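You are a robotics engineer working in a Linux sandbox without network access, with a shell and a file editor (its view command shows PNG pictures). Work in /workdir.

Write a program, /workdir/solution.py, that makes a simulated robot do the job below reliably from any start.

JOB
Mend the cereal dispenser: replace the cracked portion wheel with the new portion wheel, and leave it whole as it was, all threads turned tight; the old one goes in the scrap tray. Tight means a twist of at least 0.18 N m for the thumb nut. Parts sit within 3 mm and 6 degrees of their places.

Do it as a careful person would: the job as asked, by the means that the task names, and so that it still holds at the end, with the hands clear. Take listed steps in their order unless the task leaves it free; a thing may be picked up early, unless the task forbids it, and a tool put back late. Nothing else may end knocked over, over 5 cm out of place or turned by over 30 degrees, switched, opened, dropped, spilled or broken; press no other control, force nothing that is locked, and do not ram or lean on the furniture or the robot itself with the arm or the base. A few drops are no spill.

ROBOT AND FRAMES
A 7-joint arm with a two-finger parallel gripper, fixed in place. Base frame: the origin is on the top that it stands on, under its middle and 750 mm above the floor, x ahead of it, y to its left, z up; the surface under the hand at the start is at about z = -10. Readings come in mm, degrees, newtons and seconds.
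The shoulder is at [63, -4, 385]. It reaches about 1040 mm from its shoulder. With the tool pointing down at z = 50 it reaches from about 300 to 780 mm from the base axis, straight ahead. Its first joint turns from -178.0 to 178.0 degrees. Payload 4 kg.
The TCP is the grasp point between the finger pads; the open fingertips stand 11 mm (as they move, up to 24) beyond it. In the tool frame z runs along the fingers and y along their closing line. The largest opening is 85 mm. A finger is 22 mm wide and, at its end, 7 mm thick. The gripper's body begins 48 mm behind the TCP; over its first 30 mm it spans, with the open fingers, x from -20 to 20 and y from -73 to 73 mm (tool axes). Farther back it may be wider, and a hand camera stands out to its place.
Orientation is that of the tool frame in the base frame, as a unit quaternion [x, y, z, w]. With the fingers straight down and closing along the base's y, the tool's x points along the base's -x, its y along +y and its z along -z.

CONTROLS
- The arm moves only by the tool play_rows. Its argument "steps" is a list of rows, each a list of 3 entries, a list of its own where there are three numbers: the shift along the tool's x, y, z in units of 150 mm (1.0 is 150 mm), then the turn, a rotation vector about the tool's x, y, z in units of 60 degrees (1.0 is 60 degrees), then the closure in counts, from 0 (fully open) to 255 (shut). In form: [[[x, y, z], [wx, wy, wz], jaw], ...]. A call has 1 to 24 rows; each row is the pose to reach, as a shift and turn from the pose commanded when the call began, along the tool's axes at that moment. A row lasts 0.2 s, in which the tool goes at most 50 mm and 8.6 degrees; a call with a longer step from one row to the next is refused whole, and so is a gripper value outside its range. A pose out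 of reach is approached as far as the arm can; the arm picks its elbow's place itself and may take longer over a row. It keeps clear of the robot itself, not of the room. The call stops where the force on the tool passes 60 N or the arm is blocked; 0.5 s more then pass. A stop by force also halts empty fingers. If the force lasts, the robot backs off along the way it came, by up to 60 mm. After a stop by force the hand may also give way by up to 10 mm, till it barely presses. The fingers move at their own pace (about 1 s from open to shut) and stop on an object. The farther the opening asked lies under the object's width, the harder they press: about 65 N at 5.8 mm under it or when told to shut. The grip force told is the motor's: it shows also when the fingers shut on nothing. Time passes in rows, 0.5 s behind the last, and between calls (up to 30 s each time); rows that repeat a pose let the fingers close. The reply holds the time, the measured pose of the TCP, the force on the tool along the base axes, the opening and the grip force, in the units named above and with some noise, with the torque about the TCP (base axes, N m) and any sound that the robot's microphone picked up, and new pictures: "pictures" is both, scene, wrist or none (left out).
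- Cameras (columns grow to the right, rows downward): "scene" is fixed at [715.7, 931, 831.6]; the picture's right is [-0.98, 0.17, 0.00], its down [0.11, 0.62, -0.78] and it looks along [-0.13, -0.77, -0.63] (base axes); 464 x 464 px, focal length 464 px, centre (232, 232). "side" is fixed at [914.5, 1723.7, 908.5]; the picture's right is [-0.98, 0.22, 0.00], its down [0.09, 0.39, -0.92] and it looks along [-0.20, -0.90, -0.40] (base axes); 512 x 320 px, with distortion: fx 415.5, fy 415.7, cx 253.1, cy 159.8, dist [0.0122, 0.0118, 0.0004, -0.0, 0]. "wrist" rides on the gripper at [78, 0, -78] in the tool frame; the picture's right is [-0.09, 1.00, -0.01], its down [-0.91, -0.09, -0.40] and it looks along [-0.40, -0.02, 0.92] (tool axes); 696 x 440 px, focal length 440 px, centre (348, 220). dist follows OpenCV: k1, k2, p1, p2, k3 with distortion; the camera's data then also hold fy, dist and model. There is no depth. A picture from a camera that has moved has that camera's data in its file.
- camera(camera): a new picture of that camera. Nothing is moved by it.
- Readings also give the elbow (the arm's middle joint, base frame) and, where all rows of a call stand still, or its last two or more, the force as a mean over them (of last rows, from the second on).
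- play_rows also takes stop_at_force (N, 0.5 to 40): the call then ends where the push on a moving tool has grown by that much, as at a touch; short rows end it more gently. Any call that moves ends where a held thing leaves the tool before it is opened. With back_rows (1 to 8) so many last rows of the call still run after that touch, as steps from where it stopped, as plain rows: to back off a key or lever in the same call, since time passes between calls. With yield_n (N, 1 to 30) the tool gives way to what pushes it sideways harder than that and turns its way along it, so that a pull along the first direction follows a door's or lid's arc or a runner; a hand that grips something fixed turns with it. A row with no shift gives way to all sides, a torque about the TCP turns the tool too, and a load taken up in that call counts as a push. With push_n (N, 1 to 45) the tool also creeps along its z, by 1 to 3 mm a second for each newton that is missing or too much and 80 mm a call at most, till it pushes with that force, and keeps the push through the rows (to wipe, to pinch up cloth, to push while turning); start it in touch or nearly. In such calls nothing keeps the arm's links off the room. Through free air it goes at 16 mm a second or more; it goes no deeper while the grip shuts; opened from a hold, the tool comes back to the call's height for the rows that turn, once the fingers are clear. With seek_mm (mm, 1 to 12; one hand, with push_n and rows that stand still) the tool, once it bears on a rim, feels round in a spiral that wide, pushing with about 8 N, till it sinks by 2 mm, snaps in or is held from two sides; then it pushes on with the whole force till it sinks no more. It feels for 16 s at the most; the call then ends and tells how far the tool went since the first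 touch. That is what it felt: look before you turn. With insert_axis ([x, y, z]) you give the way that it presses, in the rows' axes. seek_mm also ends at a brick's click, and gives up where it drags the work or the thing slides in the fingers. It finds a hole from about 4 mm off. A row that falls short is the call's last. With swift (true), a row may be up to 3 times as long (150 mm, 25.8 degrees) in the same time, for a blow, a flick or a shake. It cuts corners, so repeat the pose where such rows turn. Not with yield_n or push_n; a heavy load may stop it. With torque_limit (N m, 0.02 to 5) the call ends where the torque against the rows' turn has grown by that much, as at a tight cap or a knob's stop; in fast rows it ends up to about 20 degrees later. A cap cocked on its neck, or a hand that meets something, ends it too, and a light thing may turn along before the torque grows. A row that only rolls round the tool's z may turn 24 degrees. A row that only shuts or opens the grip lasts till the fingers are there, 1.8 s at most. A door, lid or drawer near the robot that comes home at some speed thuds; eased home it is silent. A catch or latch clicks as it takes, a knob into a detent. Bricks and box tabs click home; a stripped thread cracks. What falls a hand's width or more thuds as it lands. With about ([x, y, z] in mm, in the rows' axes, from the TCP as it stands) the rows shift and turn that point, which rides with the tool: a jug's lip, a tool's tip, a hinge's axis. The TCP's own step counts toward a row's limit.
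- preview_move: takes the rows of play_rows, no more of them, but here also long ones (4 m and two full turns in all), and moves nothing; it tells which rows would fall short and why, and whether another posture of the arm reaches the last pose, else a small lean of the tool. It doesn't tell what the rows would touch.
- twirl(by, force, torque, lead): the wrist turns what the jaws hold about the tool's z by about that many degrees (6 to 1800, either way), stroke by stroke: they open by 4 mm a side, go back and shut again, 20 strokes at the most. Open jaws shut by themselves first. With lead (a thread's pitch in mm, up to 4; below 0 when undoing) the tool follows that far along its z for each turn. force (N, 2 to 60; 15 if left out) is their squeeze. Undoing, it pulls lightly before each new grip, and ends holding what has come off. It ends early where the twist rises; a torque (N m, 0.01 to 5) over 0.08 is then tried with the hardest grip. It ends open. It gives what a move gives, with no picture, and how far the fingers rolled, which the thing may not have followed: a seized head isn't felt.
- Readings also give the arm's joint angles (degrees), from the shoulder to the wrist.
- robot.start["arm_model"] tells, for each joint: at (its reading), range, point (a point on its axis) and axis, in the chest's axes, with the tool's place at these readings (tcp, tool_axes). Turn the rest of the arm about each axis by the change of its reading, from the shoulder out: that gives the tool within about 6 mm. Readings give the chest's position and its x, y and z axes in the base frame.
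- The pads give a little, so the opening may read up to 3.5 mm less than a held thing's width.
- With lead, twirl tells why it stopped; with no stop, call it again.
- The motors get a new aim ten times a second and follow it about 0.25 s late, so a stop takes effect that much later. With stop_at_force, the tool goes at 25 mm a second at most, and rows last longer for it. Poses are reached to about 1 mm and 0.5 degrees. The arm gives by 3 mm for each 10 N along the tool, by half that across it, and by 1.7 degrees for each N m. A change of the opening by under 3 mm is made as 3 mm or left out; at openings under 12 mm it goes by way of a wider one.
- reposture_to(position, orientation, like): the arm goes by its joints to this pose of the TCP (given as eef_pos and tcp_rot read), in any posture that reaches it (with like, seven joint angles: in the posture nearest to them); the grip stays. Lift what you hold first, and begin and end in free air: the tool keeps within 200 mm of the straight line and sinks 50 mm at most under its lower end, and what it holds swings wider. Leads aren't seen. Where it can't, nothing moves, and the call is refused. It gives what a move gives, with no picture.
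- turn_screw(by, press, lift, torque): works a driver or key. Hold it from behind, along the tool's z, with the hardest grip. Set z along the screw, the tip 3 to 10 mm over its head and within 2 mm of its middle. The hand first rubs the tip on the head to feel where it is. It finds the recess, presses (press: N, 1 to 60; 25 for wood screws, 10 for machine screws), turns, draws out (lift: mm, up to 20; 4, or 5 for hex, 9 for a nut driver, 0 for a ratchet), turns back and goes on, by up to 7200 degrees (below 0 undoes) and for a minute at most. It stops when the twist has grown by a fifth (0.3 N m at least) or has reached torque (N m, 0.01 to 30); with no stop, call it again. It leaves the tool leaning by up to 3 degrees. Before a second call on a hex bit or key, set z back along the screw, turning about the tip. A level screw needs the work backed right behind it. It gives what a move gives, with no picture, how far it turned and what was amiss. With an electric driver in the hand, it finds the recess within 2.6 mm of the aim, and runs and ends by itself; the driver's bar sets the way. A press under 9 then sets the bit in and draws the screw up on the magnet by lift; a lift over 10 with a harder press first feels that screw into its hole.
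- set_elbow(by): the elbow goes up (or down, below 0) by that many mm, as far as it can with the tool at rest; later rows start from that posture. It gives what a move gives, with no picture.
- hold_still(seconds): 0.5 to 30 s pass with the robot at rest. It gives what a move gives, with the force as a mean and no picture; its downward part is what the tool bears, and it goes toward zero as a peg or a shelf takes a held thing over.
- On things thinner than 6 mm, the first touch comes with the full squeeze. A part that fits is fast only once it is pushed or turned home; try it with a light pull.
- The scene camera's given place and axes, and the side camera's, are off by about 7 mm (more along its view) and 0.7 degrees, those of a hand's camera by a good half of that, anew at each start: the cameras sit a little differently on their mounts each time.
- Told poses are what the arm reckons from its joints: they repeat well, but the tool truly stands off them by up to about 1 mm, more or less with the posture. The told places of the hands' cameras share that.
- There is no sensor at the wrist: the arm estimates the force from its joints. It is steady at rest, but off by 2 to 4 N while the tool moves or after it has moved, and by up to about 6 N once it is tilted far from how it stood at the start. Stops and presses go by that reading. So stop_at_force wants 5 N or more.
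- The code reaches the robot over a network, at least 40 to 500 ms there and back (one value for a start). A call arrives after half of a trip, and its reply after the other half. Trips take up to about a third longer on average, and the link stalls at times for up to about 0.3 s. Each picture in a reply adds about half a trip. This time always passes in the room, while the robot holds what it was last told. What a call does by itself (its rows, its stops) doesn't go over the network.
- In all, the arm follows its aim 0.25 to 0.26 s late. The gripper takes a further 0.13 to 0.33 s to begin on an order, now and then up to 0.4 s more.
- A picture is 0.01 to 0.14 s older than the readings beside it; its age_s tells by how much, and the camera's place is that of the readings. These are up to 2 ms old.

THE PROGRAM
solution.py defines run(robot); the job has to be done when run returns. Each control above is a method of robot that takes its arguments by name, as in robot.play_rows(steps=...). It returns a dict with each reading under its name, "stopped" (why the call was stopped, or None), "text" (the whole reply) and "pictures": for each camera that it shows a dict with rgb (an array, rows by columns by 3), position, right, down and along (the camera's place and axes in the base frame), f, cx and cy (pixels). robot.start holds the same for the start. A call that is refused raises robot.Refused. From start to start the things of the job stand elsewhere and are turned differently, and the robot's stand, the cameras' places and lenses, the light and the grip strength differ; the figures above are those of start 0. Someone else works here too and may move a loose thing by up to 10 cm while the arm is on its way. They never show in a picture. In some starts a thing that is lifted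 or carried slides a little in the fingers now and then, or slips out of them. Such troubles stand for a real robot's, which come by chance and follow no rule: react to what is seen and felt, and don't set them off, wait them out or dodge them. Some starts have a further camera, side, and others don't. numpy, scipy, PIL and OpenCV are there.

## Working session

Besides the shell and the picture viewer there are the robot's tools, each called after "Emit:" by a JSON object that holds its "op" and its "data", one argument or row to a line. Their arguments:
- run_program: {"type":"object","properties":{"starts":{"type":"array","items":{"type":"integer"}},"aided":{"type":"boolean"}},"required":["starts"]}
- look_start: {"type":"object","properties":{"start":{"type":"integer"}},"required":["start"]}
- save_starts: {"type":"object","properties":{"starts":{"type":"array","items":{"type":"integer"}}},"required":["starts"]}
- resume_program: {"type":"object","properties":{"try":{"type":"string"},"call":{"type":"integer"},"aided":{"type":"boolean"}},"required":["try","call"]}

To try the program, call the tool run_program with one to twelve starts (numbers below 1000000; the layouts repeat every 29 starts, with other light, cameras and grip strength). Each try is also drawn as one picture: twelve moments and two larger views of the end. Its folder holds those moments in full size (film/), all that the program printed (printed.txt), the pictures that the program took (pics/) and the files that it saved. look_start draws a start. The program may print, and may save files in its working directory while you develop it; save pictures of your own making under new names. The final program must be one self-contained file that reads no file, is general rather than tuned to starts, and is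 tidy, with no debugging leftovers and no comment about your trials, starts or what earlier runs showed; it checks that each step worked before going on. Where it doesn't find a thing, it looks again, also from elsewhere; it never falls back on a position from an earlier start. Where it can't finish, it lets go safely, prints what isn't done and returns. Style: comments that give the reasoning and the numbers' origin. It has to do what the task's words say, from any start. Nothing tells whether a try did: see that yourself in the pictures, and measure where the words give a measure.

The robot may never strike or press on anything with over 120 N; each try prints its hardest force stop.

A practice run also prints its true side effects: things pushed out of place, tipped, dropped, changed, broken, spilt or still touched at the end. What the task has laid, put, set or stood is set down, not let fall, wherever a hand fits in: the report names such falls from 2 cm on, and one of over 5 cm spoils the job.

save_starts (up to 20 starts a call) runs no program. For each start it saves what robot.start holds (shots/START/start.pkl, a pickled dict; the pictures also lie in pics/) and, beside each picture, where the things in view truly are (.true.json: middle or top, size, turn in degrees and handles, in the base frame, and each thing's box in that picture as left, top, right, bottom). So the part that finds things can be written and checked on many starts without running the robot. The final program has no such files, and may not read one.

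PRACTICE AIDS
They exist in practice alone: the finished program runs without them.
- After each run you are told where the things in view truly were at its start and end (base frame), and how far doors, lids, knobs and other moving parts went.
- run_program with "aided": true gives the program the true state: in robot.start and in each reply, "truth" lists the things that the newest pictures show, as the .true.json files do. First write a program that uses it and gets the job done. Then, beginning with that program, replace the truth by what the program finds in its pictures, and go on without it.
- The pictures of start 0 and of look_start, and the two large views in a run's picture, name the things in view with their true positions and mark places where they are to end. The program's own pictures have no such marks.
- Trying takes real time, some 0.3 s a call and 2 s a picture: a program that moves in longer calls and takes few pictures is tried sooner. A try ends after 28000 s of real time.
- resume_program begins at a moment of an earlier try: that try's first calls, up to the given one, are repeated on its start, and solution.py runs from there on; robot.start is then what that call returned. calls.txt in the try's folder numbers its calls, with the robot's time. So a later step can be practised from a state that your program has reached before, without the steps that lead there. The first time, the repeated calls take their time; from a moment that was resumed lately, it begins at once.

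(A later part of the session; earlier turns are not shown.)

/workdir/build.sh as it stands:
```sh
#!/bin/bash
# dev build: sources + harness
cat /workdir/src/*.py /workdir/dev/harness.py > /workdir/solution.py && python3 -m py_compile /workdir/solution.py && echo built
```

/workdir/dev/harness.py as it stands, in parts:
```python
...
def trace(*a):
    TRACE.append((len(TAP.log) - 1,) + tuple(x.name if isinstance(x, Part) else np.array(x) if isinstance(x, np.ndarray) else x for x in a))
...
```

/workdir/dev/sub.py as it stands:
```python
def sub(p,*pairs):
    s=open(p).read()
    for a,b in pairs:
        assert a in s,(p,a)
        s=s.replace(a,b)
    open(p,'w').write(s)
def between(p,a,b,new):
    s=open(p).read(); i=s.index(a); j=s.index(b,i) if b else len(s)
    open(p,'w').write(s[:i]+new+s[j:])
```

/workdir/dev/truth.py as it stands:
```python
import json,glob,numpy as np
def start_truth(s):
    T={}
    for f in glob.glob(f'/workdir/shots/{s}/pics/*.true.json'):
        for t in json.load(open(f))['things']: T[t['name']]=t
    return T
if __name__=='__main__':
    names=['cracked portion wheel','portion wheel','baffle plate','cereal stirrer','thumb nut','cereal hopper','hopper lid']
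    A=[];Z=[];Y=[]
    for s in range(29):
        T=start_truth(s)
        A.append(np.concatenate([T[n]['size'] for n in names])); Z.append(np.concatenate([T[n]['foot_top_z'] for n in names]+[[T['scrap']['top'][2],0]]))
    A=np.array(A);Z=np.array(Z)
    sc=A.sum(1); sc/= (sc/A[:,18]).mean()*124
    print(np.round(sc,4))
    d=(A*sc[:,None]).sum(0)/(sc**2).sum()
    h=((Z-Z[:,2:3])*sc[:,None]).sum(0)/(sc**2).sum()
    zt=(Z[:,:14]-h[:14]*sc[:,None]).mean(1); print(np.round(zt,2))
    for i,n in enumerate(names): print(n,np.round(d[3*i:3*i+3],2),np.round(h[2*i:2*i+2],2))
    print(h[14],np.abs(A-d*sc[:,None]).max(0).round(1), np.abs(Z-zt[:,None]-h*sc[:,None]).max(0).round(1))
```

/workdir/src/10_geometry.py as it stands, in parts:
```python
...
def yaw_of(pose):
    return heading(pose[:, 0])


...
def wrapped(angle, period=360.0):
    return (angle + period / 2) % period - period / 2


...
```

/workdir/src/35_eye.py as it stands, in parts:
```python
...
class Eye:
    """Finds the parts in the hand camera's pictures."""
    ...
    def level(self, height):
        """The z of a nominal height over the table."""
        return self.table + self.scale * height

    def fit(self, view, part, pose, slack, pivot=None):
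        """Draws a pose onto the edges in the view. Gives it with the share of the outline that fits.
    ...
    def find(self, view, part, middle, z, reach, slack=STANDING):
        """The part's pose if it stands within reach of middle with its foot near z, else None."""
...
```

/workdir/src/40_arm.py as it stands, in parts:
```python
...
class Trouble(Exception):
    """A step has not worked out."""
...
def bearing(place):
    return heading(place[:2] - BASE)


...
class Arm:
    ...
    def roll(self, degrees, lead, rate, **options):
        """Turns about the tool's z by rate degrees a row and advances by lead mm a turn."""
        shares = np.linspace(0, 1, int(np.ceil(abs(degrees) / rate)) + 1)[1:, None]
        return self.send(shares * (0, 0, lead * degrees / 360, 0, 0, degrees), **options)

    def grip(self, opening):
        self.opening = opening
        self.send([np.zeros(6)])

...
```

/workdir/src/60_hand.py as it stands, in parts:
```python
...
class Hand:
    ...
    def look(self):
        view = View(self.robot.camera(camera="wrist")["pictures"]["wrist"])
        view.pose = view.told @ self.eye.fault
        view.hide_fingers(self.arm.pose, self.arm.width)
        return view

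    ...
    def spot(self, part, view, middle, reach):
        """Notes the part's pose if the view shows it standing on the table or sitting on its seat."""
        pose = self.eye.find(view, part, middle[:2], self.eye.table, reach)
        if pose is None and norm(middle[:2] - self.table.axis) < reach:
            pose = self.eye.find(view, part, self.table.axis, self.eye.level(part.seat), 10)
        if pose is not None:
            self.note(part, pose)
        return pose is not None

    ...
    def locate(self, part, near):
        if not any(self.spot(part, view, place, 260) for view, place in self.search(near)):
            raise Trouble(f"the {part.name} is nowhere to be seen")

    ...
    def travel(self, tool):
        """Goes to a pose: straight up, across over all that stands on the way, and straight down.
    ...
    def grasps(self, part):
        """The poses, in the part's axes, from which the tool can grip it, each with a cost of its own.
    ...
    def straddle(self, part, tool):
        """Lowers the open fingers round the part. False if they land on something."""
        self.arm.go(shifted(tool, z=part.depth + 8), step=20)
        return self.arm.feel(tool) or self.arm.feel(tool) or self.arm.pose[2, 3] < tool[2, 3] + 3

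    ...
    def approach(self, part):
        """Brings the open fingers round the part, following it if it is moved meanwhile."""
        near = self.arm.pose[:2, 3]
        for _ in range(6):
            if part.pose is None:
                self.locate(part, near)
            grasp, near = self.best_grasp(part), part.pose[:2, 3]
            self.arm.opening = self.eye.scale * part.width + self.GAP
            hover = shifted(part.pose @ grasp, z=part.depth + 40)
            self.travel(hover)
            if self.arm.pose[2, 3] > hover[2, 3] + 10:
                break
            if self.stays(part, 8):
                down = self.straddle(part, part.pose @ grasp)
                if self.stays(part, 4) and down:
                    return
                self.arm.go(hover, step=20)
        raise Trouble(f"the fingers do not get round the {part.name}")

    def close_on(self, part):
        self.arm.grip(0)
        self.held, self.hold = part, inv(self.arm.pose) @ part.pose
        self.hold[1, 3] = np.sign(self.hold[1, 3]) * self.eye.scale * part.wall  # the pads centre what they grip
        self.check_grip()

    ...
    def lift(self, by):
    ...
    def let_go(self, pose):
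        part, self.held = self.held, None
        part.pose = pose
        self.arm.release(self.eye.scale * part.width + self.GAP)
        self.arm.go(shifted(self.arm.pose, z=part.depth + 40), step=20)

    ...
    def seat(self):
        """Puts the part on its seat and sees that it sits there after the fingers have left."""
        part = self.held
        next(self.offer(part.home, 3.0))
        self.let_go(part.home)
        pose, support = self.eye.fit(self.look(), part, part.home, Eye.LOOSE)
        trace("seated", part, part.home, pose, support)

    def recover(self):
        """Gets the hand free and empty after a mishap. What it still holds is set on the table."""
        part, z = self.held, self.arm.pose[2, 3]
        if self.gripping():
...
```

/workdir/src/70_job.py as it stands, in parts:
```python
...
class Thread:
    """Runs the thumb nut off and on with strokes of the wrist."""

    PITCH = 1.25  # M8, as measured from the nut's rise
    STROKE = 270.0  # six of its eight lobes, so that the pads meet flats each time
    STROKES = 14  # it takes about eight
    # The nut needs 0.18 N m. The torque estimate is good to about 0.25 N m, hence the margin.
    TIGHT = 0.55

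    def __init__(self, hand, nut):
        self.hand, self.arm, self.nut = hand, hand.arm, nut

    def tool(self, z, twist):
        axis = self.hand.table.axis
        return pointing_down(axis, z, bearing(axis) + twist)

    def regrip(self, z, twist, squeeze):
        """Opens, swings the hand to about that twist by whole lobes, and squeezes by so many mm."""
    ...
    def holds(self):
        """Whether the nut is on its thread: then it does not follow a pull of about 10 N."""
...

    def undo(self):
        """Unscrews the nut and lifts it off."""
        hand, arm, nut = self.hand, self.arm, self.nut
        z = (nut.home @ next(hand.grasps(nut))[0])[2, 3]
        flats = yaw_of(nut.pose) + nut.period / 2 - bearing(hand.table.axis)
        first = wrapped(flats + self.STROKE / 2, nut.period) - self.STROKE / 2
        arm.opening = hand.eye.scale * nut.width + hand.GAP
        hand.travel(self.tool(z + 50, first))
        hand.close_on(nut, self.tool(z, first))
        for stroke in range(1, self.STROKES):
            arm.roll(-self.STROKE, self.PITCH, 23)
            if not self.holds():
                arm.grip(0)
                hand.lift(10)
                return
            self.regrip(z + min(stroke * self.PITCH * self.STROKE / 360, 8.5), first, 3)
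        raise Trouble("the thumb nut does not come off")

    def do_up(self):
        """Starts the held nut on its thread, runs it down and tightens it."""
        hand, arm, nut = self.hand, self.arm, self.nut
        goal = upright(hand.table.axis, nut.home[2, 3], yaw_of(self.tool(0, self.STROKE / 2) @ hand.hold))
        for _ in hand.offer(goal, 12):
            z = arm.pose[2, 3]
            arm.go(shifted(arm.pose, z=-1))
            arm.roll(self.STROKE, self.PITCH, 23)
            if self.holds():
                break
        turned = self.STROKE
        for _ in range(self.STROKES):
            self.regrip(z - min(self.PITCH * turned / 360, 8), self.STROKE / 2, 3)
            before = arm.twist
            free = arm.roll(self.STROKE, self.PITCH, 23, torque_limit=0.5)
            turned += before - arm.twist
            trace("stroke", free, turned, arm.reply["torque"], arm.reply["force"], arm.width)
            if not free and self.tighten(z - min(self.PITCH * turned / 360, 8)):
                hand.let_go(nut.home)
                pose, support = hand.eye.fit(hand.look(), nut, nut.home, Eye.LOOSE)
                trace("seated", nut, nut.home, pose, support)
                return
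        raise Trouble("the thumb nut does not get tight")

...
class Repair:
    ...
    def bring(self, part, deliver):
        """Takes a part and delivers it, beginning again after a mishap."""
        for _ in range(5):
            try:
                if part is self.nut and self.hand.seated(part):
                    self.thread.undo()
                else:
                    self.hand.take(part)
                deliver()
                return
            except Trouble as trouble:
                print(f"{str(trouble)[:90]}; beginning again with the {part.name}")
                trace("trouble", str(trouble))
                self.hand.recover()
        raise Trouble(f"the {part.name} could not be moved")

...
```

```bash
cd /workdir && cat > /tmp/e.py <<'EOF'
exec(open('dev/sub.py').read())
between('src/70_job.py','    def undo(self):','    def do_up(self):','''    def undo(self):
        """Grips the nut where it sits on the spindle, unscrews it and lifts it off."""
        hand, arm, nut = self.hand, self.arm, self.nut
        z, home = ((pose @ next(hand.grasps(nut))[0])[2, 3] for pose in (nut.pose, nut.home))
        flats = yaw_of(nut.pose) + nut.period / 2 - bearing(hand.table.axis)
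        first = wrapped(flats + self.STROKE / 2, nut.period) - self.STROKE / 2
        arm.opening = hand.eye.scale * nut.width + hand.GAP
        hand.travel(self.tool(z + 50, first))
        if not hand.straddle(nut, self.tool(z, first)):
            raise Trouble("the fingers do not get round the thumb nut")
        hand.close_on(nut)
        for _ in range(self.STROKES):
            arm.roll(-self.STROKE, self.PITCH, 23)
            if not self.holds():
                arm.grip(0)
                hand.lift(10)
                return
            z = min(z + self.PITCH * self.STROKE / 360, home + self.LENGTH)
            self.regrip(z, first, 3)
        raise Trouble("the thumb nut does not come off")

''')
sub('src/70_job.py',
 ('''    STROKE = 270.0 ''','''    LENGTH = 8.0  # how far the nut runs on it
    STROKE = 270.0 '''),
 ('self.PITCH * turned / 360, 8)','self.PITCH * turned / 360, self.LENGTH)'),
 ('''                hand.let_go(nut.home)
                pose, support = hand.eye.fit(hand.look(), nut, nut.home, Eye.LOOSE)
                trace("seated", nut, nut.home, pose, support)
                return
''','''                hand.let_go(nut.home)
                hand.check_seat(nut)
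                return
'''),
 ('''            try:
                if part is self.nut and''','''            try:
                if part.pose is None:
                    self.hand.locate(part, self.arm.pose[:2, 3])
                if part is self.nut and'''))
sub('src/60_hand.py',
 ('''        if pose is None and norm(middle[:2] - self.table.axis) < reach:
            pose = self.eye.find(view, part, self.table.axis, self.eye.level(part.seat), 10)
''','''        if pose is None and norm(middle[:2] - self.table.axis) < reach:
            pose = self.eye.find(view, part, self.table.axis, self.eye.level(part.seat + 4), 12, Eye.ROUGH)
'''),
 ('''        self.let_go(part.home)
        pose, support = self.eye.fit(self.look(), part, part.home, Eye.LOOSE)
        trace("seated", part, part.home, pose, support)
''','''        self.let_go(part.home)
        self.check_seat(part)

    def check_seat(self, part):
        pose, support = self.eye.fit(self.look(), part, part.home, Eye.LOOSE)
        trace("seated", part, part.home, pose, support)
'''))
EOF
python3 /tmp/e.py && ./build.sh
```

```text
built
```

Emit:
{"op": "run_program", "data": {
  "starts": [37,39,40,41,42,43,44,45],
  "aided": true
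}}

```text
start 37: the program ran to its end; ended at 480 s after 201 calls; force stops 0; side effects: none; picture: runs/019_start37/film.png
truly, at the start (base frame, mm): portion wheel middle [289.0, 38.0, 24.0], turned -139.0 degrees; baffle plate middle [494.0, 260.0, 126.0], turned -123.0 degrees; cereal stirrer middle [481.0, 256.0, 152.0], turned -123.0 degrees; cereal hopper middle [486.0, 264.0, 176.0], turned -123.0 degrees; hopper lid middle [486.0, 264.0, 241.0], turned -123.0 degrees; thumb nut middle [486.0, 264.0, 171.0], turned -123.0 degrees; cracked portion wheel middle [486.0, 264.0, 116.0], turned -123.0 degrees; scrap top [494.0, -59.0, 2.0], turned -93.0 degrees
truly, at the end (base frame, mm): portion wheel middle [289.0, 38.0, 24.0], turned -139.0 degrees; baffle plate middle [334.0, 481.0, 8.0], turned -90.0 degrees; cereal stirrer middle [659.0, 31.0, 8.0], turned 98.0 degrees; cereal hopper middle [266.0, 321.0, 54.0], turned -113.0 degrees; hopper lid middle [430.0, -255.0, 15.0], turned 177.0 degrees; thumb nut middle [600.0, 101.0, 6.0], turned -165.0 degrees; cracked portion wheel middle [486.0, 264.0, 116.0], turned -123.0 degrees; scrap top [494.0, -59.0, 2.0], turned -93.0 degrees
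CRASH <run_path>.Trouble: the scrap tray is nowhere to be seen
real 472 s, cpu 11, calls 201

start 39: the program ran to its end; ended at 818 s after 363 calls; force stops 0; side effects: none; picture: runs/019_start39/film.png
truly, at the start (base frame, mm): portion wheel middle [400.0, 62.0, 23.0], turned -95.0 degrees; baffle plate middle [573.0, 111.0, 122.0], turned -145.0 degrees; cereal stirrer middle [560.0, 113.0, 148.0], turned -145.0 degrees; cereal hopper middle [568.0, 118.0, 171.0], turned -145.0 degrees; hopper lid middle [568.0, 118.0, 234.0], turned -145.0 degrees; thumb nut middle [568.0, 118.0, 166.0], turned -145.0 degrees; cracked portion wheel middle [568.0, 118.0, 112.0], turned -145.0 degrees; scrap top [436.0, -149.0, 1.0], turned -158.0 degrees
truly, at the end (base frame, mm): portion wheel middle [569.0, 118.0, 112.0], turned -151.0 degrees; baffle plate middle [574.0, 112.0, 122.0], turned -145.0 degrees; cereal stirrer middle [559.0, 113.0, 148.0], turned -149.0 degrees; cereal hopper middle [489.0, 330.0, 52.0], turned -176.0 degrees; hopper lid middle [361.0, 209.0, 14.0], turned -125.0 degrees; thumb nut middle [568.0, 118.0, 166.0], turned -74.0 degrees; cracked portion wheel middle [436.0, -152.0, 27.0], turned 60.0 degrees; scrap top [436.0, -149.0, 1.0], turned -158.0 degrees; scrap tray middle [436.0, -149.0, 13.0], turned -158.0 degrees; leaflet middle [994.0, 70.0, 127.0], turned -134.0 degrees
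the thumb nut does not get tight; beginning again with the thumb nut
the fingers do not get round the thumb nut; beginning again with the thumb nut
the fingers do not get round the thumb nut; beginning again with the thumb nut
the fingers do not get round the thumb nut; beginning again with the thumb nut
the fingers do not get round the thumb nut; beginning again with the thumb nut
CRASH <run_path>.Trouble: the thumb nut could not be moved
real 829 s, cpu 12, calls 363

start 40: the program ran to its end; ended at 301 s after 139 calls; force stops 0; side effects: cd wheel old is still touched; picture: runs/019_start40/film.png
truly, at the start (base frame, mm): portion wheel middle [556.0, -212.0, 22.0], turned 178.0 degrees; baffle plate middle [476.0, -37.0, 118.0], turned -34.0 degrees; cereal stirrer middle [479.0, -49.0, 144.0], turned -34.0 degrees; cereal hopper middle [471.0, -44.0, 166.0], turned -34.0 degrees; hopper lid middle [471.0, -44.0, 228.0], turned -34.0 degrees; thumb nut middle [471.0, -44.0, 161.0], turned -34.0 degrees; cracked portion wheel middle [471.0, -44.0, 109.0], turned -34.0 degrees; scrap top [750.0, -94.0, 1.0], turned -22.0 degrees; leaflet middle [351.0, 338.0, 127.0], turned -30.0 degrees
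truly, at the end (base frame, mm): portion wheel middle [556.0, -212.0, 22.0], turned 178.0 degrees; baffle plate middle [633.0, 123.0, 7.0], turned -20.0 degrees; cereal stirrer middle [363.0, 109.0, 7.0], turned -140.0 degrees; cereal hopper middle [374.0, -246.0, 50.0], turned -3.0 degrees; hopper lid middle [511.0, -361.0, 13.0], turned -74.0 degrees; thumb nut middle [631.0, -315.0, 5.0], turned -103.0 degrees; cracked portion wheel middle [472.0, -43.0, 198.0], turned -34.0 degrees; scrap top [750.0, -94.0, 1.0], turned -22.0 degrees; scrap tray middle [750.0, -94.0, 12.0], turned -22.0 degrees; leaflet middle [351.0, 338.0, 127.0], turned -30.0 degrees
CRASH Refused: row 11 steps farther than a row can; nothing moved
real 321 s, cpu 9, calls 138

start 41: the program ran to its end; ended at 1201 s after 469 calls; force stops 0; side effects: none; picture: runs/019_start41/film.png
truly, at the start (base frame, mm): portion wheel middle [458.0, 218.0, 17.0], turned 60.0 degrees; baffle plate middle [604.0, 324.0, 117.0], turned -129.0 degrees; cereal stirrer middle [591.0, 322.0, 143.0], turned -129.0 degrees; cereal hopper middle [598.0, 330.0, 166.0], turned -129.0 degrees; hopper lid middle [598.0, 330.0, 230.0], turned -129.0 degrees; thumb nut middle [598.0, 330.0, 161.0], turned -129.0 degrees; cracked portion wheel middle [598.0, 330.0, 107.0], turned -129.0 degrees; scrap top [621.0, -3.0, -5.0], turned -159.0 degrees
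truly, at the end (base frame, mm): portion wheel middle [458.0, 218.0, 17.0], turned 60.0 degrees; baffle plate middle [301.0, 264.0, 1.0], turned -140.0 degrees; cereal stirrer middle [456.0, -71.0, 1.0], turned -171.0 degrees; cereal hopper middle [390.0, 420.0, 46.0], turned -129.0 degrees; hopper lid middle [432.0, 66.0, 8.0], turned -149.0 degrees; thumb nut middle [550.0, 145.0, -1.0], turned -146.0 degrees; cracked portion wheel middle [623.0, -3.0, 21.0], turned -128.0 degrees; scrap top [622.0, -3.0, -5.0], turned -159.0 degrees
the scrap tray is nowhere to be seen; beginning again with the cracked wheel
the scrap tray is nowhere to be seen; beginning again with the cracked wheel
   [306] t=773 STOP stopped in row 4: the held thing left the tool; the commanded pose is now the measured one
the arm did not arrive: stopped in row 4: the held thing left the tool; the commanded pose; beginning again with the cracked wheel
the scrap tray is nowhere to be seen; beginning again with the cracked wheel
the scrap tray is nowhere to be seen; beginning again with the cracked wheel
   [469] out of reach, approached as far as the arm can: row 11 (row 11: the arm would meet the robot's body; short by 4.0 mm and 0.0 degrees)
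CRASH <run_path>.Trouble: the cracked wheel could not be moved
real 940 s, cpu 29, calls 469

start 42: the program ran to its end; ended at 628 s after 292 calls; force stops 0; side effects: none; picture: runs/019_start42/film.png
truly, at the start (base frame, mm): portion wheel middle [224.0, 444.0, 19.0], turned -116.0 degrees; baffle plate middle [198.0, 632.0, 119.0], turned -85.0 degrees; cereal stirrer middle [190.0, 621.0, 145.0], turned -85.0 degrees; cereal hopper middle [189.0, 631.0, 168.0], turned -85.0 degrees; hopper lid middle [189.0, 631.0, 232.0], turned -85.0 degrees; thumb nut middle [189.0, 631.0, 163.0], turned -85.0 degrees; cracked portion wheel middle [189.0, 631.0, 109.0], turned -85.0 degrees; scrap top [462.0, 374.0, -3.0], turned -69.0 degrees
truly, at the end (base frame, mm): portion wheel middle [189.0, 631.0, 109.0], turned -139.0 degrees; baffle plate middle [198.0, 632.0, 119.0], turned -85.0 degrees; cereal stirrer middle [190.0, 621.0, 145.0], turned -85.0 degrees; cereal hopper middle [189.0, 631.0, 168.0], turned -86.0 degrees; hopper lid middle [189.0, 631.0, 232.0], turned -85.0 degrees; thumb nut middle [189.0, 631.0, 163.0], turned -164.0 degrees; cracked portion wheel middle [461.0, 377.0, 23.0], turned -164.0 degrees
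real 643 s, cpu 13, calls 292

start 43: the program ran to its end; ended at 582 s after 293 calls; force stops 0; side effects: none; picture: runs/019_start43/film.png
truly, at the start (base frame, mm): portion wheel middle [311.0, 150.0, 19.0], turned 58.0 degrees; baffle plate middle [489.0, 285.0, 117.0], turned -133.0 degrees; cereal stirrer middle [477.0, 284.0, 142.0], turned -133.0 degrees; cereal hopper middle [483.0, 291.0, 164.0], turned -133.0 degrees; hopper lid middle [483.0, 291.0, 227.0], turned -133.0 degrees; thumb nut middle [483.0, 291.0, 160.0], turned -133.0 degrees; cracked portion wheel middle [483.0, 291.0, 107.0], turned -133.0 degrees; scrap top [367.0, -99.0, -2.0], turned -154.0 degrees
truly, at the end (base frame, mm): portion wheel middle [484.0, 291.0, 107.0], turned 48.0 degrees; baffle plate middle [490.0, 285.0, 117.0], turned -134.0 degrees; cereal stirrer middle [477.0, 284.0, 142.0], turned -133.0 degrees; cereal hopper middle [484.0, 291.0, 164.0], turned -134.0 degrees; hopper lid middle [484.0, 290.0, 227.0], turned -137.0 degrees; thumb nut middle [483.0, 291.0, 160.0], turned 35.0 degrees; cracked portion wheel middle [366.0, -100.0, 24.0], turned 102.0 degrees; scrap top [367.0, -99.0, -2.0], turned -154.0 degrees; leaflet middle [850.0, 367.0, 128.0], turned -128.0 degrees
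real 618 s, cpu 13, calls 293

start 44: the program ran to its end; ended at 870 s after 444 calls; force stops 0; side effects: none; picture: runs/019_start44/film.png
truly, at the start (base frame, mm): portion wheel middle [445.0, -99.0, 16.0], turned -71.0 degrees; baffle plate middle [557.0, 80.0, 111.0], turned -147.0 degrees; cereal stirrer middle [544.0, 82.0, 136.0], turned -147.0 degrees; cereal hopper middle [552.0, 87.0, 158.0], turned -147.0 degrees; hopper lid middle [552.0, 87.0, 219.0], turned -147.0 degrees; thumb nut middle [552.0, 87.0, 153.0], turned -147.0 degrees; cracked portion wheel middle [552.0, 87.0, 101.0], turned -147.0 degrees; scrap top [337.0, -232.0, -5.0], turned -125.0 degrees
truly, at the end (base frame, mm): portion wheel middle [445.0, -99.0, 16.0], turned -71.0 degrees; baffle plate middle [638.0, -148.0, 1.0], turned -160.0 degrees; cereal stirrer middle [649.0, 243.0, 1.0], turned -136.0 degrees; cereal hopper middle [375.0, 219.0, 43.0], turned -127.0 degrees; hopper lid middle [506.0, 340.0, 7.0], turned -127.0 degrees; thumb nut middle [505.0, -277.0, -1.0], turned 55.0 degrees; cracked portion wheel middle [338.0, -230.0, 20.0], turned 129.0 degrees; scrap top [337.0, -232.0, -5.0], turned -125.0 degrees; scrap tray middle [337.0, -232.0, 6.0], turned -125.0 degrees; handle board middle [98.0, -339.0, 61.0], turned -135.0 degrees; cross divider middle [60.0, -301.0, 18.0], turned -135.0 degrees; divider rest middle [60.0, -301.0, 1.0], turned -135.0 degrees; cross divider middle [21.0, -264.0, 18.0], turned -135.0 degrees; toppings sign middle [-18.0, -194.0, 13.0], turned -154.0 degrees
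the scrap tray is nowhere to be seen; beginning again with the cracked wheel
   [216] out of reach, approached as far as the arm can: row 5 (row 5: the arm would meet the robot's body; short by 5.0 mm and 0.0 degrees)
the fingers do not get round the cracked wheel; beginning again with the cracked wheel
the fingers do not get round the cracked wheel; beginning again with the cracked wheel
the fingers do not get round the cracked wheel; beginning again with the cracked wheel
the fingers do not get round the cracked wheel; beginning again with the cracked wheel
CRASH <run_path>.Trouble: the cracked wheel could not be moved
real 733 s, cpu 25, calls 444

start 45: the program ran to its end; ended at 1008 s after 435 calls; force stops 0; side effects: none; picture: runs/019_start45/film.png
truly, at the start (base frame, mm): portion wheel middle [403.0, 501.0, 26.0], turned 26.0 degrees; baffle plate middle [224.0, 423.0, 127.0], turned 52.0 degrees; cereal stirrer middle [238.0, 426.0, 153.0], turned 52.0 degrees; cereal hopper middle [231.0, 418.0, 176.0], turned 52.0 degrees; hopper lid middle [231.0, 418.0, 241.0], turned 52.0 degrees; thumb nut middle [231.0, 418.0, 172.0], turned 52.0 degrees; cracked portion wheel middle [231.0, 418.0, 117.0], turned 52.0 degrees; scrap top [305.0, 648.0, 4.0], turned 85.0 degrees
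truly, at the end (base frame, mm): portion wheel middle [231.0, 418.0, 117.0], turned -9.0 degrees; baffle plate middle [225.0, 423.0, 127.0], turned 52.0 degrees; cereal stirrer middle [204.0, 229.0, 10.0], turned -95.0 degrees; cereal hopper middle [401.0, 265.0, 55.0], turned -38.0 degrees; hopper lid middle [527.0, 396.0, 17.0], turned 22.0 degrees; thumb nut middle [80.0, 311.0, 8.0], turned 166.0 degrees; cracked portion wheel middle [304.0, 648.0, 30.0], turned 39.0 degrees; scrap top [305.0, 648.0, 4.0], turned 85.0 degrees; scrap tray middle [305.0, 648.0, 15.0], turned 85.0 degrees; handle board middle [535.0, 988.0, 73.0], turned 70.0 degrees; cross divider middle [588.0, 969.0, 28.0], turned 70.0 degrees; divider rest middle [588.0, 969.0, 10.0], turned 70.0 degrees
the stirrer is nowhere to be seen; beginning again with the stirrer
the stirrer is nowhere to be seen; beginning again with the stirrer
the fingers do not get round the stirrer; beginning again with the stirrer
the fingers do not get round the stirrer; beginning again with the stirrer
the fingers do not get round the stirrer; beginning again with the stirrer
CRASH <run_path>.Trouble: the stirrer could not be moved
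real 858 s, cpu 37, calls 435
```

```bash
cd /workdir && cat dev/all.py; python3 dev/tl.py 019_start37 130 150; python3 dev/tl.py 019_start39 -t | tail -60
```

```text
import glob,sys,pickle,json
sys.path.insert(0,'/workdir/dev')
from truth import start_truth
for _f in sorted(glob.glob('/workdir/src/*.py')):
    exec(compile(open(_f).read(),_f,'exec'))
np.set_printoptions(suppress=True,precision=2,linewidth=170)
class Log:
    """calls of a run; .views[i] for camera calls"""
    def __init__(s,d):
        s.d=glob.glob(f'/workdir/runs/{d}')[0]; s.log=pickle.load(open(s.d+'/log.pkl','rb'))
        s.start=int(s.d.split('start')[-1].split('_')[0])
        files=sorted([f for f in glob.glob(s.d+'/pics/*_wrist.png')],key=lambda f:int(f.split('/')[-1].split('_')[0]))
        s.idx=[i for i,(n,kw,r) in enumerate(s.log) if 'wrist' in r['pictures']]
        s.files=dict(zip(s.idx[::-1],files[::-1]))
    def state(s,i):
        while 'eef_pos' not in s.log[i][2]: i-=1
        r=s.log[i][2]; return frame(r['eef_pos'],Rotation.from_quat(r['tcp_rot']).as_matrix()),r['width']
    def truth(s,i): return {t['name']:t for t in s.log[i][2].get('truth',[])}
    def view(s,i,fault=np.eye(4)):
        v=View(dict(s.log[i][2]['pictures']['wrist'],rgb=cv2.imread(s.files[i])[:,:,::-1])); v.tool,w=s.state(i)
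        v.pose=v.told@fault; v.hide_fingers(v.tool,w); v.n=i; return v
def overlay(v,ms=(),text='',sc=1,gain=4):
    im=np.ascontiguousarray(255*np.clip(v.rgb[:,:,::-1]/255,0,1)**.75); im[v.open<1]=im[v.open<1]*(1,.7,1)
    im=cv2.resize(im.astype(np.uint8),None,fx=sc,fy=sc,interpolation=cv2.INTER_AREA if sc<1 else cv2.INTER_CUBIC)
    for part,pose,scale in ms:
        m=Match(v,part,pose,scale,6); r=m.misses(pose,scale); uv=v.pixels(carried(pose,m.points*scale))
        for p,n,e in zip(uv,m.normal,r):
            q=p-n*e*(gain if abs(e)<1.6 else 1)
            cv2.line(im,tuple(np.int32(((p+.5)*sc-.5)*16)),tuple(np.int32(((q+.5)*sc-.5)*16)),(0,255,0) if abs(e)<1.6 else (255,255,0),1,cv2.LINE_AA,4)
    cv2.putText(im,text,(5,15),0,.5,(0,255,255)); return im
def sheet(ims,cols,name='/workdir/v/m.png'):
    ims=list(ims)
    while len(ims)%cols: ims.append(ims[0]*0)
    cv2.imwrite(name,np.vstack([np.hstack(ims[i:i+cols]) for i in range(0,len(ims),cols)]))
TRUE_S=None
def trace(*a): pass
019_start37 [ 1.02 -2.12]
130 t299 1 660.8 19.8 32.2 tw-112 w 24.1 g2 F-1 -2 -1 Tz 0.18  cereal stirr 659 31 foot -2 y98 t0
131 t300 1 660.8 19.8 32.1 tw-112 w 27.3 g0 F-2 -2 -1 Tz 0.18 
132 t301 1 660.8 19.8 32.1 tw-112 w 45.8 g0 F-2 -2 -1 Tz 0.17 
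133 t303 4 659.9 19.6 78.7 tw-112 w 45.8 g0 F-0 -2 -1 Tz -0.05 
134 t308 22 510.8 243.9 266.3 tw-17 w 61.2 g0 F0 -2 0 Tz -0.04 
135 t310 6 486.2 263.6 199.9 tw-5 w 61.2 g0 F-0 -0 -2 Tz 0.09 
136 t310 1 stop_a=7.0 487.4 263.6 199.3 tw-5 w 61.2 g0 F-1 1 0 Tz 0.1 
137 t312 3 486.3 264.5 166.2 tw-5 w 61.2 g0 F-0 -2 -0 Tz 0.12 
138 t313 5 stop_a=7.0 486.9 263.5 146.7 tw-5 w 61.2 g0 F-2 -2 0 Tz 0.15 
139 t315 1 486.9 263.5 147.0 tw-5 w 39.2 g60 F-2 -3 0 Tz 0.12 
    139 gripped baffle plate (486.8 263.4 115.7 y-123.2 t0.0)
140 t318 8 stop_a=25 486.8 263.8 179.5 tw-5 w 39.2 g60 F-1 -2 -2 Tz -0.19  baffle plate 494 259 foot 148 y-123 t0
141 t322 16 324.8 479.8 88.0 tw-1 w 39.2 g60 F-1 -2 -2 Tz 0.07  baffle plate 333 480 foot 56 y-90 t0
142 t325 14 stop_a=7.0 325.8 480.8 29.1 tw-1 w 39.2 g60 F-0 -0 -1 Tz 0.11 row 14: the force on the tool baffle plate 334 481 foot -2 y-90 t0
    142 down baffle plate (325.7 480.6 -2.2 y-90.2 t0.2) -2.01
143 t327 1 325.7 480.7 28.9 tw-1 w 39.2 g2 F-1 -0 -2 Tz 0.11 
144 t328 1 325.7 480.7 28.8 tw-1 w 42.0 g0 F-0 -0 -1 Tz 0.11 
145 t330 1 325.7 480.7 28.8 tw-1 w 61.2 g0 F-0 -1 -1 Tz 0.12 
146 t331 4 325.4 480.6 81.4 tw-1 w 61.2 g0 F1 -2 0 Tz -0.2 
147 t336 22 549.8 -71.8 281.5 tw-59 w 61.2 g0 F-2 -0 -1 Tz -0.06 
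148 t338 7 498.5 -199.7 297.7 tw-73 w 61.2 g0 F-1 -1 -0 Tz 0.01 
149 PIC 183_ 
150 t343 22 504.0 37.9 296.4 tw47 w 61.2 g0 F-0 -1 -1 Tz -0.03 
    151 calibrate [0.87 0.91 0.86 0.99 0.82 0.84 0.89 0.76 0.9  0.97 0.92 0.83 0.89]
    151 centre [568.33 118.66] 0.988 -2.39 (-0.6 -1.3 -3.1 y0.1 t0.1)
    151 yaws cracked wheel [35.37 35.3  35.24 35.37]
    155 gripped cracked wheel (568.1 119.2 86.5 y-24.7 t0.0)
    161 down cracked wheel (436.5 -151.3 1.2 y179.6 t0.2) 2.61
    175 gripped new wheel (399.4 62.7 -2.6 y25.1 t0.1)
    179 hold new wheel (569.0 118.4 188.4 y-24.8 t0.3) (569.0 118.1 188.1 y-25.1 t0.5) 1
    181 offer new wheel 0 0.0834 (569.0 118.7 86.6 y-24.6 t0.2)
    186 seated new wheel (568.3 118.7 86.5 y-24.7 t0.0) (568.6 118.6 86.8 y-31.3 t0.3) 0.828
    192 gripped baffle plate (658.5 -110.5 -2.9 y-159.3 t0.0)
    196 hold baffle plate (568.3 118.4 157.8 y-145.5 t0.1) (568.0 118.2 157.4 y-145.8 t0.2) 0.881
    198 offer baffle plate 0 -0.583 (568.4 119.2 111.7 y-145.3 t0.0)
    203 seated baffle plate (568.3 118.7 112.2 y-145.5 t0.0) (569.1 118.5 112.2 y-145.7 t0.5) 0.944
    209 gripped stirrer (426.6 -340.8 -2.5 y-22.2 t0.0)
    212 hold stirrer (568.0 118.3 188.0 y-24.8 t0.2) (567.4 118.2 187.4 y-25.3 t0.9) 0.96
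    214 offer stirrer 0 -0.195 (568.9 118.6 137.7 y-25.1 t0.0)
    219 seated stirrer (568.3 118.7 137.9 y-25.1 t0.0) (569.2 119.0 139.0 y-33.7 t0.5) 0.893
    226 gripped thumb nut (587.8 -246.1 -2.5 y150.2 t0.0)
    231 hold thumb nut (568.8 118.6 189.4 y79.4 t0.2) (570.0 118.0 187.9 y78.6 t0.3) 0.837
    234 offer thumb nut 0 7.91 (568.8 118.9 165.9 y79.4 t0.3)
    237 pull 0 [4.5, -1.0, -11.9]
    242 stroke True 540 [-0.16, 0.14, -0.2] [2.6, -1.7, -1.5] 31.5
    247 stroke True 810 [-0.05, -0.08, -0.21] [0.8, -1.5, 0.2] 31.2
    252 stroke True 1.08e+03 [-0.29, -0.14, 0.0] [0.2, -0.7, 0.4] 31.5
    257 stroke True 1.35e+03 [-0.1, 0.09, -0.15] [1.4, -3.2, 0.3] 31.2
    262 stroke True 1.62e+03 [-0.26, -0.09, -0.11] [-1.4, -0.2, 0.1] 31.2
    267 stroke True 1.89e+03 [-0.64, 0.0, -0.01] [0.6, 0.4, 0.2] 31.5
    272 stroke True 2.16e+03 [-0.48, -0.39, -0.11] [-0.6, 0.3, 0.0] 31.2
    277 stroke True 2.43e+03 [-0.38, 0.14, -0.02] [0.4, -3.5, -0.7] 31.5
    282 stroke True 2.7e+03 [-0.14, -0.04, 0.02] [-0.1, 0.2, 2.0] 32.8
    287 stroke True 2.97e+03 [0.16, -0.06, -0.06] [-1.4, -0.4, 2.8] 32.8
    292 stroke True 3.24e+03 [-0.45, 0.16, -0.04] [0.9, 2.2, 2.1] 32.8
    297 stroke False 3.41e+03 [-0.55, -0.31, -0.34] [0.9, 3.0, -0.1] 32.8
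    302 tighten -0.07 7.95 7.95 32.8
    303 tighten 0.26 6.77 6.77 32.8
    304 tighten 0.17 5.27 5.27 32.8
    305 tighten 0.21 4.23 4.23 32.8
    306 tighten 0.18 3.07 3.07 32.8
    307 tighten 0.23 2.03 2.03 32.8
    308 tighten 0.18 0.64 0.64 32.8
    309 tighten 0.14 -0.626 -0.626 32.8
    310 tighten 0.19 -1.55 -1.55 32.8
    311 tighten 0.17 -2.93 -2.93 32.8
    312 tighten 0.22 -4.08 -4.08 32.8
    313 tighten 0.18 -5.12 -5.12 32.8
    314 tighten 0.19 -6.38 -6.38 32.5
    315 tighten 0.32 -7.87 -7.87 32.5
    316 tighten 0.09 -8.9 -8.9 32.5
    317 tighten 0.19 -10.4 -10.4 32
    322 stroke True 3.68e+03 [0.12, -0.09, -0.02] [0.6, -0.2, 2.1] 32
    327 stroke True 3.95e+03 [-0.18, -0.06, -0.12] [-0.8, 0.6, -0.4] 32
    327 trouble the thumb nut does not get tight
    338 met (609.4 161.9 75.8 y72.1 t180.0) (609.5 161.5 144.1 y71.8 t179.6)
    338 trouble the fingers do not get round the thumb nut
    345 met (609.4 161.9 75.8 y72.1 t180.0) (609.8 162.0 144.3 y72.3 t179.7)
    345 trouble the fingers do not get round the thumb nut
    352 met (609.4 161.9 75.8 y72.1 t180.0) (609.6 161.7 144.3 y72.2 t179.8)
    352 trouble the fingers do not get round the thumb nut
    359 met (609.4 161.9 75.8 y72.1 t180.0) (610.0 162.0 144.5 y71.9 t179.7)
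    359 trouble the fingers do not get round the thumb nut
```

```bash
cd /workdir && python3 dev/tl.py 019_start39 226 336 | cut -c1-150
```

```text
019_start39 [ 0.99 -2.79]
226 t500 1 587.8 -246.1 24.3 tw-116 w 31.2 g41 F-0 2 -0 Tz -0.02  thumb nut 589 -246 foot -3 y-76 t0
    226 gripped thumb nut (587.8 -246.1 -2.5 y150.2 t0.0)
227 t502 2 stop_a=25 588.0 -246.3 31.6 tw-116 w 31.2 g41 F0 2 -0 Tz -0.01  thumb nut 589 -246 foot 5 y-76 t0
228 t507 22 609.9 -85.2 219.5 tw-10 w 31.2 g41 F1 2 1 Tz -0.22  thumb nut 608 -85 foot 192 y46 t0
229 t512 22 568.1 118.1 219.2 tw135 w 31.2 g40 F1 2 0 Tz -0.05  thumb nut 569 117 foot 192 y-146 t0
230 t513 3 568.7 118.6 216.2 tw135 w 31.2 g40 F1 2 0 Tz 0.01  thumb nut 570 118 foot 189 y-146 t0
231 PIC 273_ 
    231 hold thumb nut (568.8 118.6 189.4 y79.4 t0.2) (570.0 118.0 187.9 y78.6 t0.3) 0.837
232 t515 2 566.7 119.4 203.1 tw136 w 31.2 g41 F1 0 1 Tz -0.17  thumb nut 568 118 foot 175 y-146 t0
233 t516 5 stop_a=7.0 567.4 119.8 194.2 tw136 w 31.2 g41 F0 0 0 Tz 0.1 row 5: the force on the tool  thumb nut 568 118 foot 167 y-145 t0
234 t518 3 stop_a=7.0 567.4 119.8 194.2 tw136 w 31.2 g41 F0 0 0 Tz 0.13 row 2: the force on the tool 
    234 offer thumb nut 0 7.91 (568.8 118.9 165.9 y79.4 t0.3)
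235 t519 2 567.5 119.8 194.1 tw136 w 31.2 g41 F-0 -0 2 Tz 0.09 
236 t523 12 567.6 117.8 192.7 tw-135 w 31.2 g41 F0 -2 -1 Tz 0.07  thumb nut 568 118 foot 166 y-55 t0
237 t525 4 567.5 117.8 192.7 tw-135 w 31.2 g41 F4 -1 -12 Tz 0.04 
    237 pull 0 [4.5, -1.0, -11.9]
238 t526 1 567.6 117.9 192.7 tw-135 w 42.0 g0 F-1 2 -0 Tz 0.05 
239 t531 12 567.9 119.1 198.2 tw136 w 42.0 g0 F2 3 -0 Tz -0.12 
240 t532 2 568.1 119.1 193.5 tw135 w 42.0 g0 F1 2 0 Tz 0.15 
241 t533 1 568.1 119.3 193.5 tw135 w 31.5 g18 F2 2 -0 Tz 0.09 
242 t538 12 torque=0.5 567.7 118.1 191.9 tw-135 w 31.5 g17 F3 -2 -2 Tz -0.2  thumb nut 568 118 foot 165 y35 t0
    242 stroke True 540 [-0.16, 0.14, -0.2] [2.6, -1.7, -1.5] 31.5
243 t539 1 567.7 119.4 192.2 tw-135 w 41.2 g0 F1 1 -1 Tz -0.1 
244 t544 12 568.5 118.7 193.4 tw135 w 41.2 g0 F-0 1 0 Tz -0.02 
245 t545 2 567.7 119.1 191.1 tw135 w 41.2 g0 F-1 2 -0 Tz -0.23 
246 t546 1 567.9 119.4 191.1 tw135 w 31.2 g18 F-0 1 -0 Tz -0.27 
247 t551 12 torque=0.5 567.7 117.9 189.8 tw-135 w 31.2 g19 F1 -2 0 Tz -0.21  thumb nut 568 118 foot 164 y125 t0
    247 stroke True 810 [-0.05, -0.08, -0.21] [0.8, -1.5, 0.2] 31.2
248 t553 1 567.8 119.2 190.5 tw-135 w 41.2 g0 F0 2 -1 Tz -0.38 
249 t557 12 567.8 118.3 190.8 tw135 w 41.2 g0 F-0 2 -2 Tz -0.15 
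250 t558 2 568.4 119.2 190.8 tw134 w 41.2 g0 F0 2 -2 Tz -0.05 
251 t560 1 568.5 119.0 191.1 tw134 w 31.5 g18 F0 2 -2 Tz -0.08 
252 t564 12 torque=0.5 568.1 118.5 189.5 tw-135 w 31.5 g18 F0 -1 0 Tz 0.0  thumb nut 568 118 foot 163 y-145 t0
    252 stroke True 1.08e+03 [-0.29, -0.14, 0.0] [0.2, -0.7, 0.4] 31.5
253 t566 1 568.3 119.4 190.6 tw-135 w 41.2 g0 F-0 2 -1 Tz -0.14 
254 t570 12 568.2 118.5 190.8 tw135 w 41.2 g0 F1 1 -2 Tz -0.31 
255 t571 2 568.4 119.6 189.5 tw134 w 41.2 g0 F1 1 -1 Tz 0.09 
256 t573 1 568.2 119.1 189.7 tw134 w 31.2 g19 F-0 1 -1 Tz -0.1 
257 t577 12 torque=0.5 567.9 118.2 188.1 tw-136 w 31.2 g19 F1 -3 0 Tz -0.15  thumb nut 568 118 foot 162 y-56 t0
    257 stroke True 1.35e+03 [-0.1, 0.09, -0.15] [1.4, -3.2, 0.3] 31.2
258 t580 1 567.9 118.4 188.1 tw-137 w 41.2 g0 F2 1 2 Tz -0.07  thumb nut 568 118 foot 162 y-57 t0
259 t584 12 567.7 119.4 188.8 tw134 w 41.2 g0 F0 3 0 Tz 0.02 
260 t585 2 568.7 119.1 189.8 tw134 w 41.2 g0 F0 3 0 Tz -0.01 
261 t586 1 568.5 118.9 189.7 tw134 w 31.2 g17 F-0 3 0 Tz -0.07 
262 t591 12 torque=0.5 568.0 118.4 187.9 tw-137 w 31.2 g17 F-1 -0 0 Tz -0.11  thumb nut 568 118 foot 161 y33 t0
    262 stroke True 1.62e+03 [-0.26, -0.09, -0.11] [-1.4, -0.2, 0.1] 31.2
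263 t592 1 569.2 118.2 188.9 tw-137 w 41.2 g0 F0 2 -0 Tz -0.08 
264 t596 12 569.3 118.5 188.5 tw134 w 41.2 g0 F0 2 -2 Tz -0.04 
265 t598 2 568.1 119.0 188.3 tw133 w 41.2 g0 F1 2 -2 Tz -0.18 
266 t599 1 568.1 118.8 189.2 tw133 w 31.2 g18 F0 1 1 Tz -0.19 
267 t603 12 torque=0.5 567.6 117.9 187.7 tw-137 w 31.5 g19 F1 0 0 Tz -0.01  thumb nut 568 118 foot 160 y123 t0
    267 stroke True 1.89e+03 [-0.64, 0.0, -0.01] [0.6, 0.4, 0.2] 31.5
268 t605 1 568.1 119.1 187.9 tw-137 w 41.2 g0 F-1 3 1 Tz -0.16 
269 t609 12 568.6 118.7 188.4 tw133 w 41.2 g0 F-0 1 -1 Tz -0.1 
270 t610 2 567.8 119.0 187.1 tw133 w 41.2 g0 F-0 1 -1 Tz 0.12 
271 t612 1 568.0 119.2 187.3 tw133 w 31.2 g19 F1 3 -1 Tz 0.05 
272 t616 12 torque=0.5 567.7 118.0 185.8 tw-137 w 31.2 g19 F-1 0 0 Tz -0.11  thumb nut 568 118 foot 159 y-147 t0
    272 stroke True 2.16e+03 [-0.48, -0.39, -0.11] [-0.6, 0.3, 0.0] 31.2
273 t618 1 567.5 119.1 185.9 tw-137 w 41.2 g0 F0 3 0 Tz -0.19 
274 t622 12 567.7 118.1 186.1 tw133 w 41.2 g0 F-0 1 -1 Tz -0.25 
275 t623 2 568.2 119.6 186.4 tw133 w 41.2 g0 F0 2 -1 Tz -0.05 
276 t625 1 568.0 119.3 186.3 tw133 w 31.2 g18 F0 2 -0 Tz -0.02 
277 t629 12 torque=0.5 567.6 117.9 184.8 tw-137 w 31.5 g18 F0 -4 -1 Tz -0.02  thumb nut 568 118 foot 158 y-57 t0
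    277 stroke True 2.43e+03 [-0.38, 0.14, -0.02] [0.4, -3.5, -0.7] 31.5
278 t631 1 567.6 118.2 184.9 tw-138 w 41.2 g0 F0 1 -1 Tz -0.16  thumb nut 568 118 foot 158 y-58 t0
279 t636 12 568.4 119.3 185.4 tw133 w 41.2 g0 F0 1 0 Tz 0.03 
280 t637 2 568.3 119.2 186.7 tw133 w 41.2 g0 F1 2 0 Tz -0.11 
281 t638 1 568.3 119.2 186.7 tw133 w 31.5 g19 F0 2 0 Tz -0.1 
282 t646 12 torque=0.5 568.3 118.8 186.4 tw-137 w 32.8 g18 F-0 0 2 Tz 0.02  thumb nut 568 118 foot 158 y-74 t0
    282 stroke True 2.7e+03 [-0.14, -0.04, 0.02] [-0.1, 0.2, 2.0] 32.8
283 t648 1 568.0 118.6 185.7 tw-138 w 42.0 g0 F0 1 -0 Tz -0.21 
284 t652 12 568.0 118.3 185.6 tw132 w 42.0 g0 F-0 2 0 Tz -0.11 
285 t653 2 568.2 119.0 185.6 tw133 w 42.0 g0 F-1 2 -1 Tz -0.07 
286 t655 1 568.1 118.9 185.9 tw133 w 32.8 g20 F-1 2 -1 Tz -0.11 
287 t663 12 torque=0.5 568.4 118.9 185.9 tw-137 w 32.8 g18 F-1 -0 3 Tz -0.06 
    287 stroke True 2.97e+03 [0.16, -0.06, -0.06] [-1.4, -0.4, 2.8] 32.8
288 t664 1 568.5 118.9 185.3 tw-137 w 42.0 g0 F-0 0 1 Tz -0.04 
289 t668 12 568.5 118.1 185.9 tw133 w 42.0 g0 F-1 3 1 Tz -0.05 
290 t670 2 568.6 119.5 185.7 tw133 w 42.0 g0 F-1 4 0 Tz -0.03 
291 t671 1 568.3 119.0 185.8 tw133 w 32.8 g19 F-1 4 0 Tz 0.01 
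292 t678 12 torque=0.5 568.8 119.3 185.6 tw-136 w 32.8 g19 F1 2 2 Tz -0.04 
    292 stroke True 3.24e+03 [-0.45, 0.16, -0.04] [0.9, 2.2, 2.1] 32.8
293 t679 1 568.7 119.6 184.5 tw-137 w 42.0 g0 F1 2 0 Tz -0.11 
294 t683 12 568.4 119.6 184.8 tw133 w 42.0 g0 F2 2 -0 Tz -0.04 
295 t684 2 568.0 118.5 186.0 tw133 w 42.0 g0 F2 1 0 Tz -0.21 
296 t686 1 568.3 119.0 186.1 tw133 w 32.8 g19 F1 1 0 Tz -0.2 
297 t691 12 torque=0.5 568.6 118.6 186.1 tw-36 w 32.8 g17 F1 3 -0 Tz -0.34 row 9: the torque grew by the thumb nut 568 118 foot 158 y-64 t0
    297 stroke False 3.41e+03 [-0.55, -0.31, -0.34] [0.9, 3.0, -0.1] 32.8
298 t692 1 568.2 118.6 186.0 tw-36 w 42.0 g0 F-1 3 -0 Tz -0.06 
299 t694 2 568.8 118.1 186.5 tw9 w 42.0 g0 F-1 2 -0 Tz 0.01 
300 t695 2 568.0 118.8 185.5 tw9 w 42.0 g0 F-0 2 0 Tz -0.04 
301 t697 1 568.1 118.6 185.7 tw9 w 32.8 g41 F0 1 1 Tz -0.12 
302 t698 2 568.1 118.6 185.7 tw8 w 32.8 g41 F2 1 1 Tz -0.19  thumb nut 568 118 foot 158 y-65 t0
    302 tighten -0.07 7.95 7.95 32.8
303 t699 2 568.1 118.7 185.7 tw7 w 32.8 g41 F2 1 1 Tz 0.14  thumb nut 568 118 foot 158 y-66 t0
    303 tighten 0.26 6.77 6.77 32.8
304 t700 2 568.1 118.7 185.7 tw5 w 32.8 g40 F2 1 -0 Tz 0.05  thumb nut 568 118 foot 158 y-67 t0
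    304 tighten 0.17 5.27 5.27 32.8
305 t701 2 568.0 118.7 185.6 tw4 w 32.8 g41 F2 1 -1 Tz 0.09 
    305 tighten 0.21 4.23 4.23 32.8
306 t702 2 568.0 118.6 185.5 tw3 w 32.8 g41 F1 2 -1 Tz 0.06  thumb nut 568 118 foot 158 y-68 t0
    306 tighten 0.18 3.07 3.07 32.8
307 t704 2 567.9 118.6 185.5 tw2 w 32.8 g41 F1 2 -0 Tz 0.11  thumb nut 568 118 foot 158 y-69 t0
    307 tighten 0.23 2.03 2.03 32.8
308 t705 2 568.0 118.6 185.5 tw1 w 32.8 g41 F1 1 -1 Tz 0.06  thumb nut 568 118 foot 158 y-70 t0
    308 tighten 0.18 0.64 0.64 32.8
309 t706 2 568.0 118.6 185.5 tw-1 w 32.8 g41 F1 1 -0 Tz 0.02  thumb nut 568 118 foot 158 y-71 t0
    309 tighten 0.14 -0.626 -0.626 32.8
310 t707 2 568.0 118.6 185.5 tw-2 w 32.8 g41 F1 1 0 Tz 0.07  thumb nut 568 118 foot 158 y-72 t0
    310 tighten 0.19 -1.55 -1.55 32.8
311 t708 2 568.0 118.6 185.5 tw-3 w 32.8 g40 F1 2 0 Tz 0.05  thumb nut 568 118 foot 158 y-73 t0
    311 tighten 0.17 -2.93 -2.93 32.8
312 t709 2 568.0 118.6 185.5 tw-4 w 32.8 g41 F1 1 0 Tz 0.1  thumb nut 568 118 foot 158 y-74 t0
    312 tighten 0.22 -4.08 -4.08 32.8
313 t710 2 567.9 118.6 185.5 tw-5 w 32.8 g41 F1 2 0 Tz 0.06 
    313 tighten 0.18 -5.12 -5.12 32.8
314 t712 2 567.9 118.6 185.5 tw-6 w 32.5 g41 F1 2 -0 Tz 0.07 
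    314 tighten 0.19 -6.38 -6.38 32.5
315 t713 2 568.1 118.6 185.5 tw-8 w 32.5 g41 F1 2 -0 Tz 0.2 
    315 tighten 0.32 -7.87 -7.87 32.5
316 t714 2 567.9 118.6 185.5 tw-9 w 32.5 g41 F1 1 -0 Tz -0.03 
    316 tighten 0.09 -8.9 -8.9 32.5
317 t715 2 567.9 118.6 185.5 tw-10 w 32.0 g41 F2 2 -1 Tz 0.07 
    317 tighten 0.19 -10.4 -10.4 32
318 t716 1 567.9 118.6 185.4 tw-11 w 42.0 g0 F1 2 -1 Tz -0.04 
319 t719 6 567.9 119.1 186.0 tw125 w 42.0 g0 F-1 3 0 Tz -0.06 
320 t720 2 568.2 119.1 185.9 tw124 w 42.0 g0 F-0 3 1 Tz -0.18 
321 t722 1 568.1 118.8 185.9 tw124 w 32.0 g18 F-1 3 1 Tz -0.07 
322 t730 12 torque=0.5 568.9 119.3 185.5 tw-146 w 32.0 g18 F1 -0 2 Tz -0.02 
    322 stroke True 3.68e+03 [0.12, -0.09, -0.02] [0.6, -0.2, 2.1] 32
323 t731 1 568.6 118.9 185.0 tw-146 w 41.2 g0 F1 -0 0 Tz -0.08 
324 t736 12 568.6 118.6 184.7 tw124 w 41.2 g0 F-0 -1 -1 Tz -0.02 
325 t737 2 568.4 118.9 186.1 tw124 w 41.2 g0 F-1 -1 -2 Tz -0.06 
326 t738 1 568.4 118.9 186.0 tw124 w 32.0 g19 F-1 -1 -2 Tz -0.08 
327 t745 12 torque=0.5 568.5 118.7 186.1 tw-146 w 32.0 g17 F-1 1 -0 Tz -0.12 
    327 stroke True 3.95e+03 [-0.18, -0.06, -0.12] [-0.8, 0.6, -0.4] 32
    327 trouble the thumb nut does not get tight
328 t747 5 stop_a=25 568.0 119.4 206.9 tw-146 w 26.0 g0 F-2 2 -2 Tz -0.06 row 5: the held thing left th
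329 t749 1 568.2 119.5 207.0 tw-146 w 26.0 g0 F-2 1 -2 Tz -0.09 
330 t750 1 568.2 119.5 206.9 tw-146 w 28.8 g0 F-2 1 -2 Tz -0.09 
331 t751 1 568.2 119.5 206.9 tw-146 w 38.0 g0 F-2 1 -2 Tz -0.09 
332 t754 12 stop_a=25 568.3 119.2 257.4 tw-146 w 38.0 g0 F2 1 -0 Tz -0.22 
333 t758 13 583.6 39.9 324.9 tw-81 w 38.0 g0 F1 2 0 Tz -0.13 
334 PIC 383_ 
335 t764 22 609.8 161.5 204.5 tw56 w 54.0 g0 F-0 0 -1 Tz -0.22 
336 t765 3 608.8 162.5 185.0 tw55 w 54.0 g0 F-1 1 -0 Tz -0.12 
```

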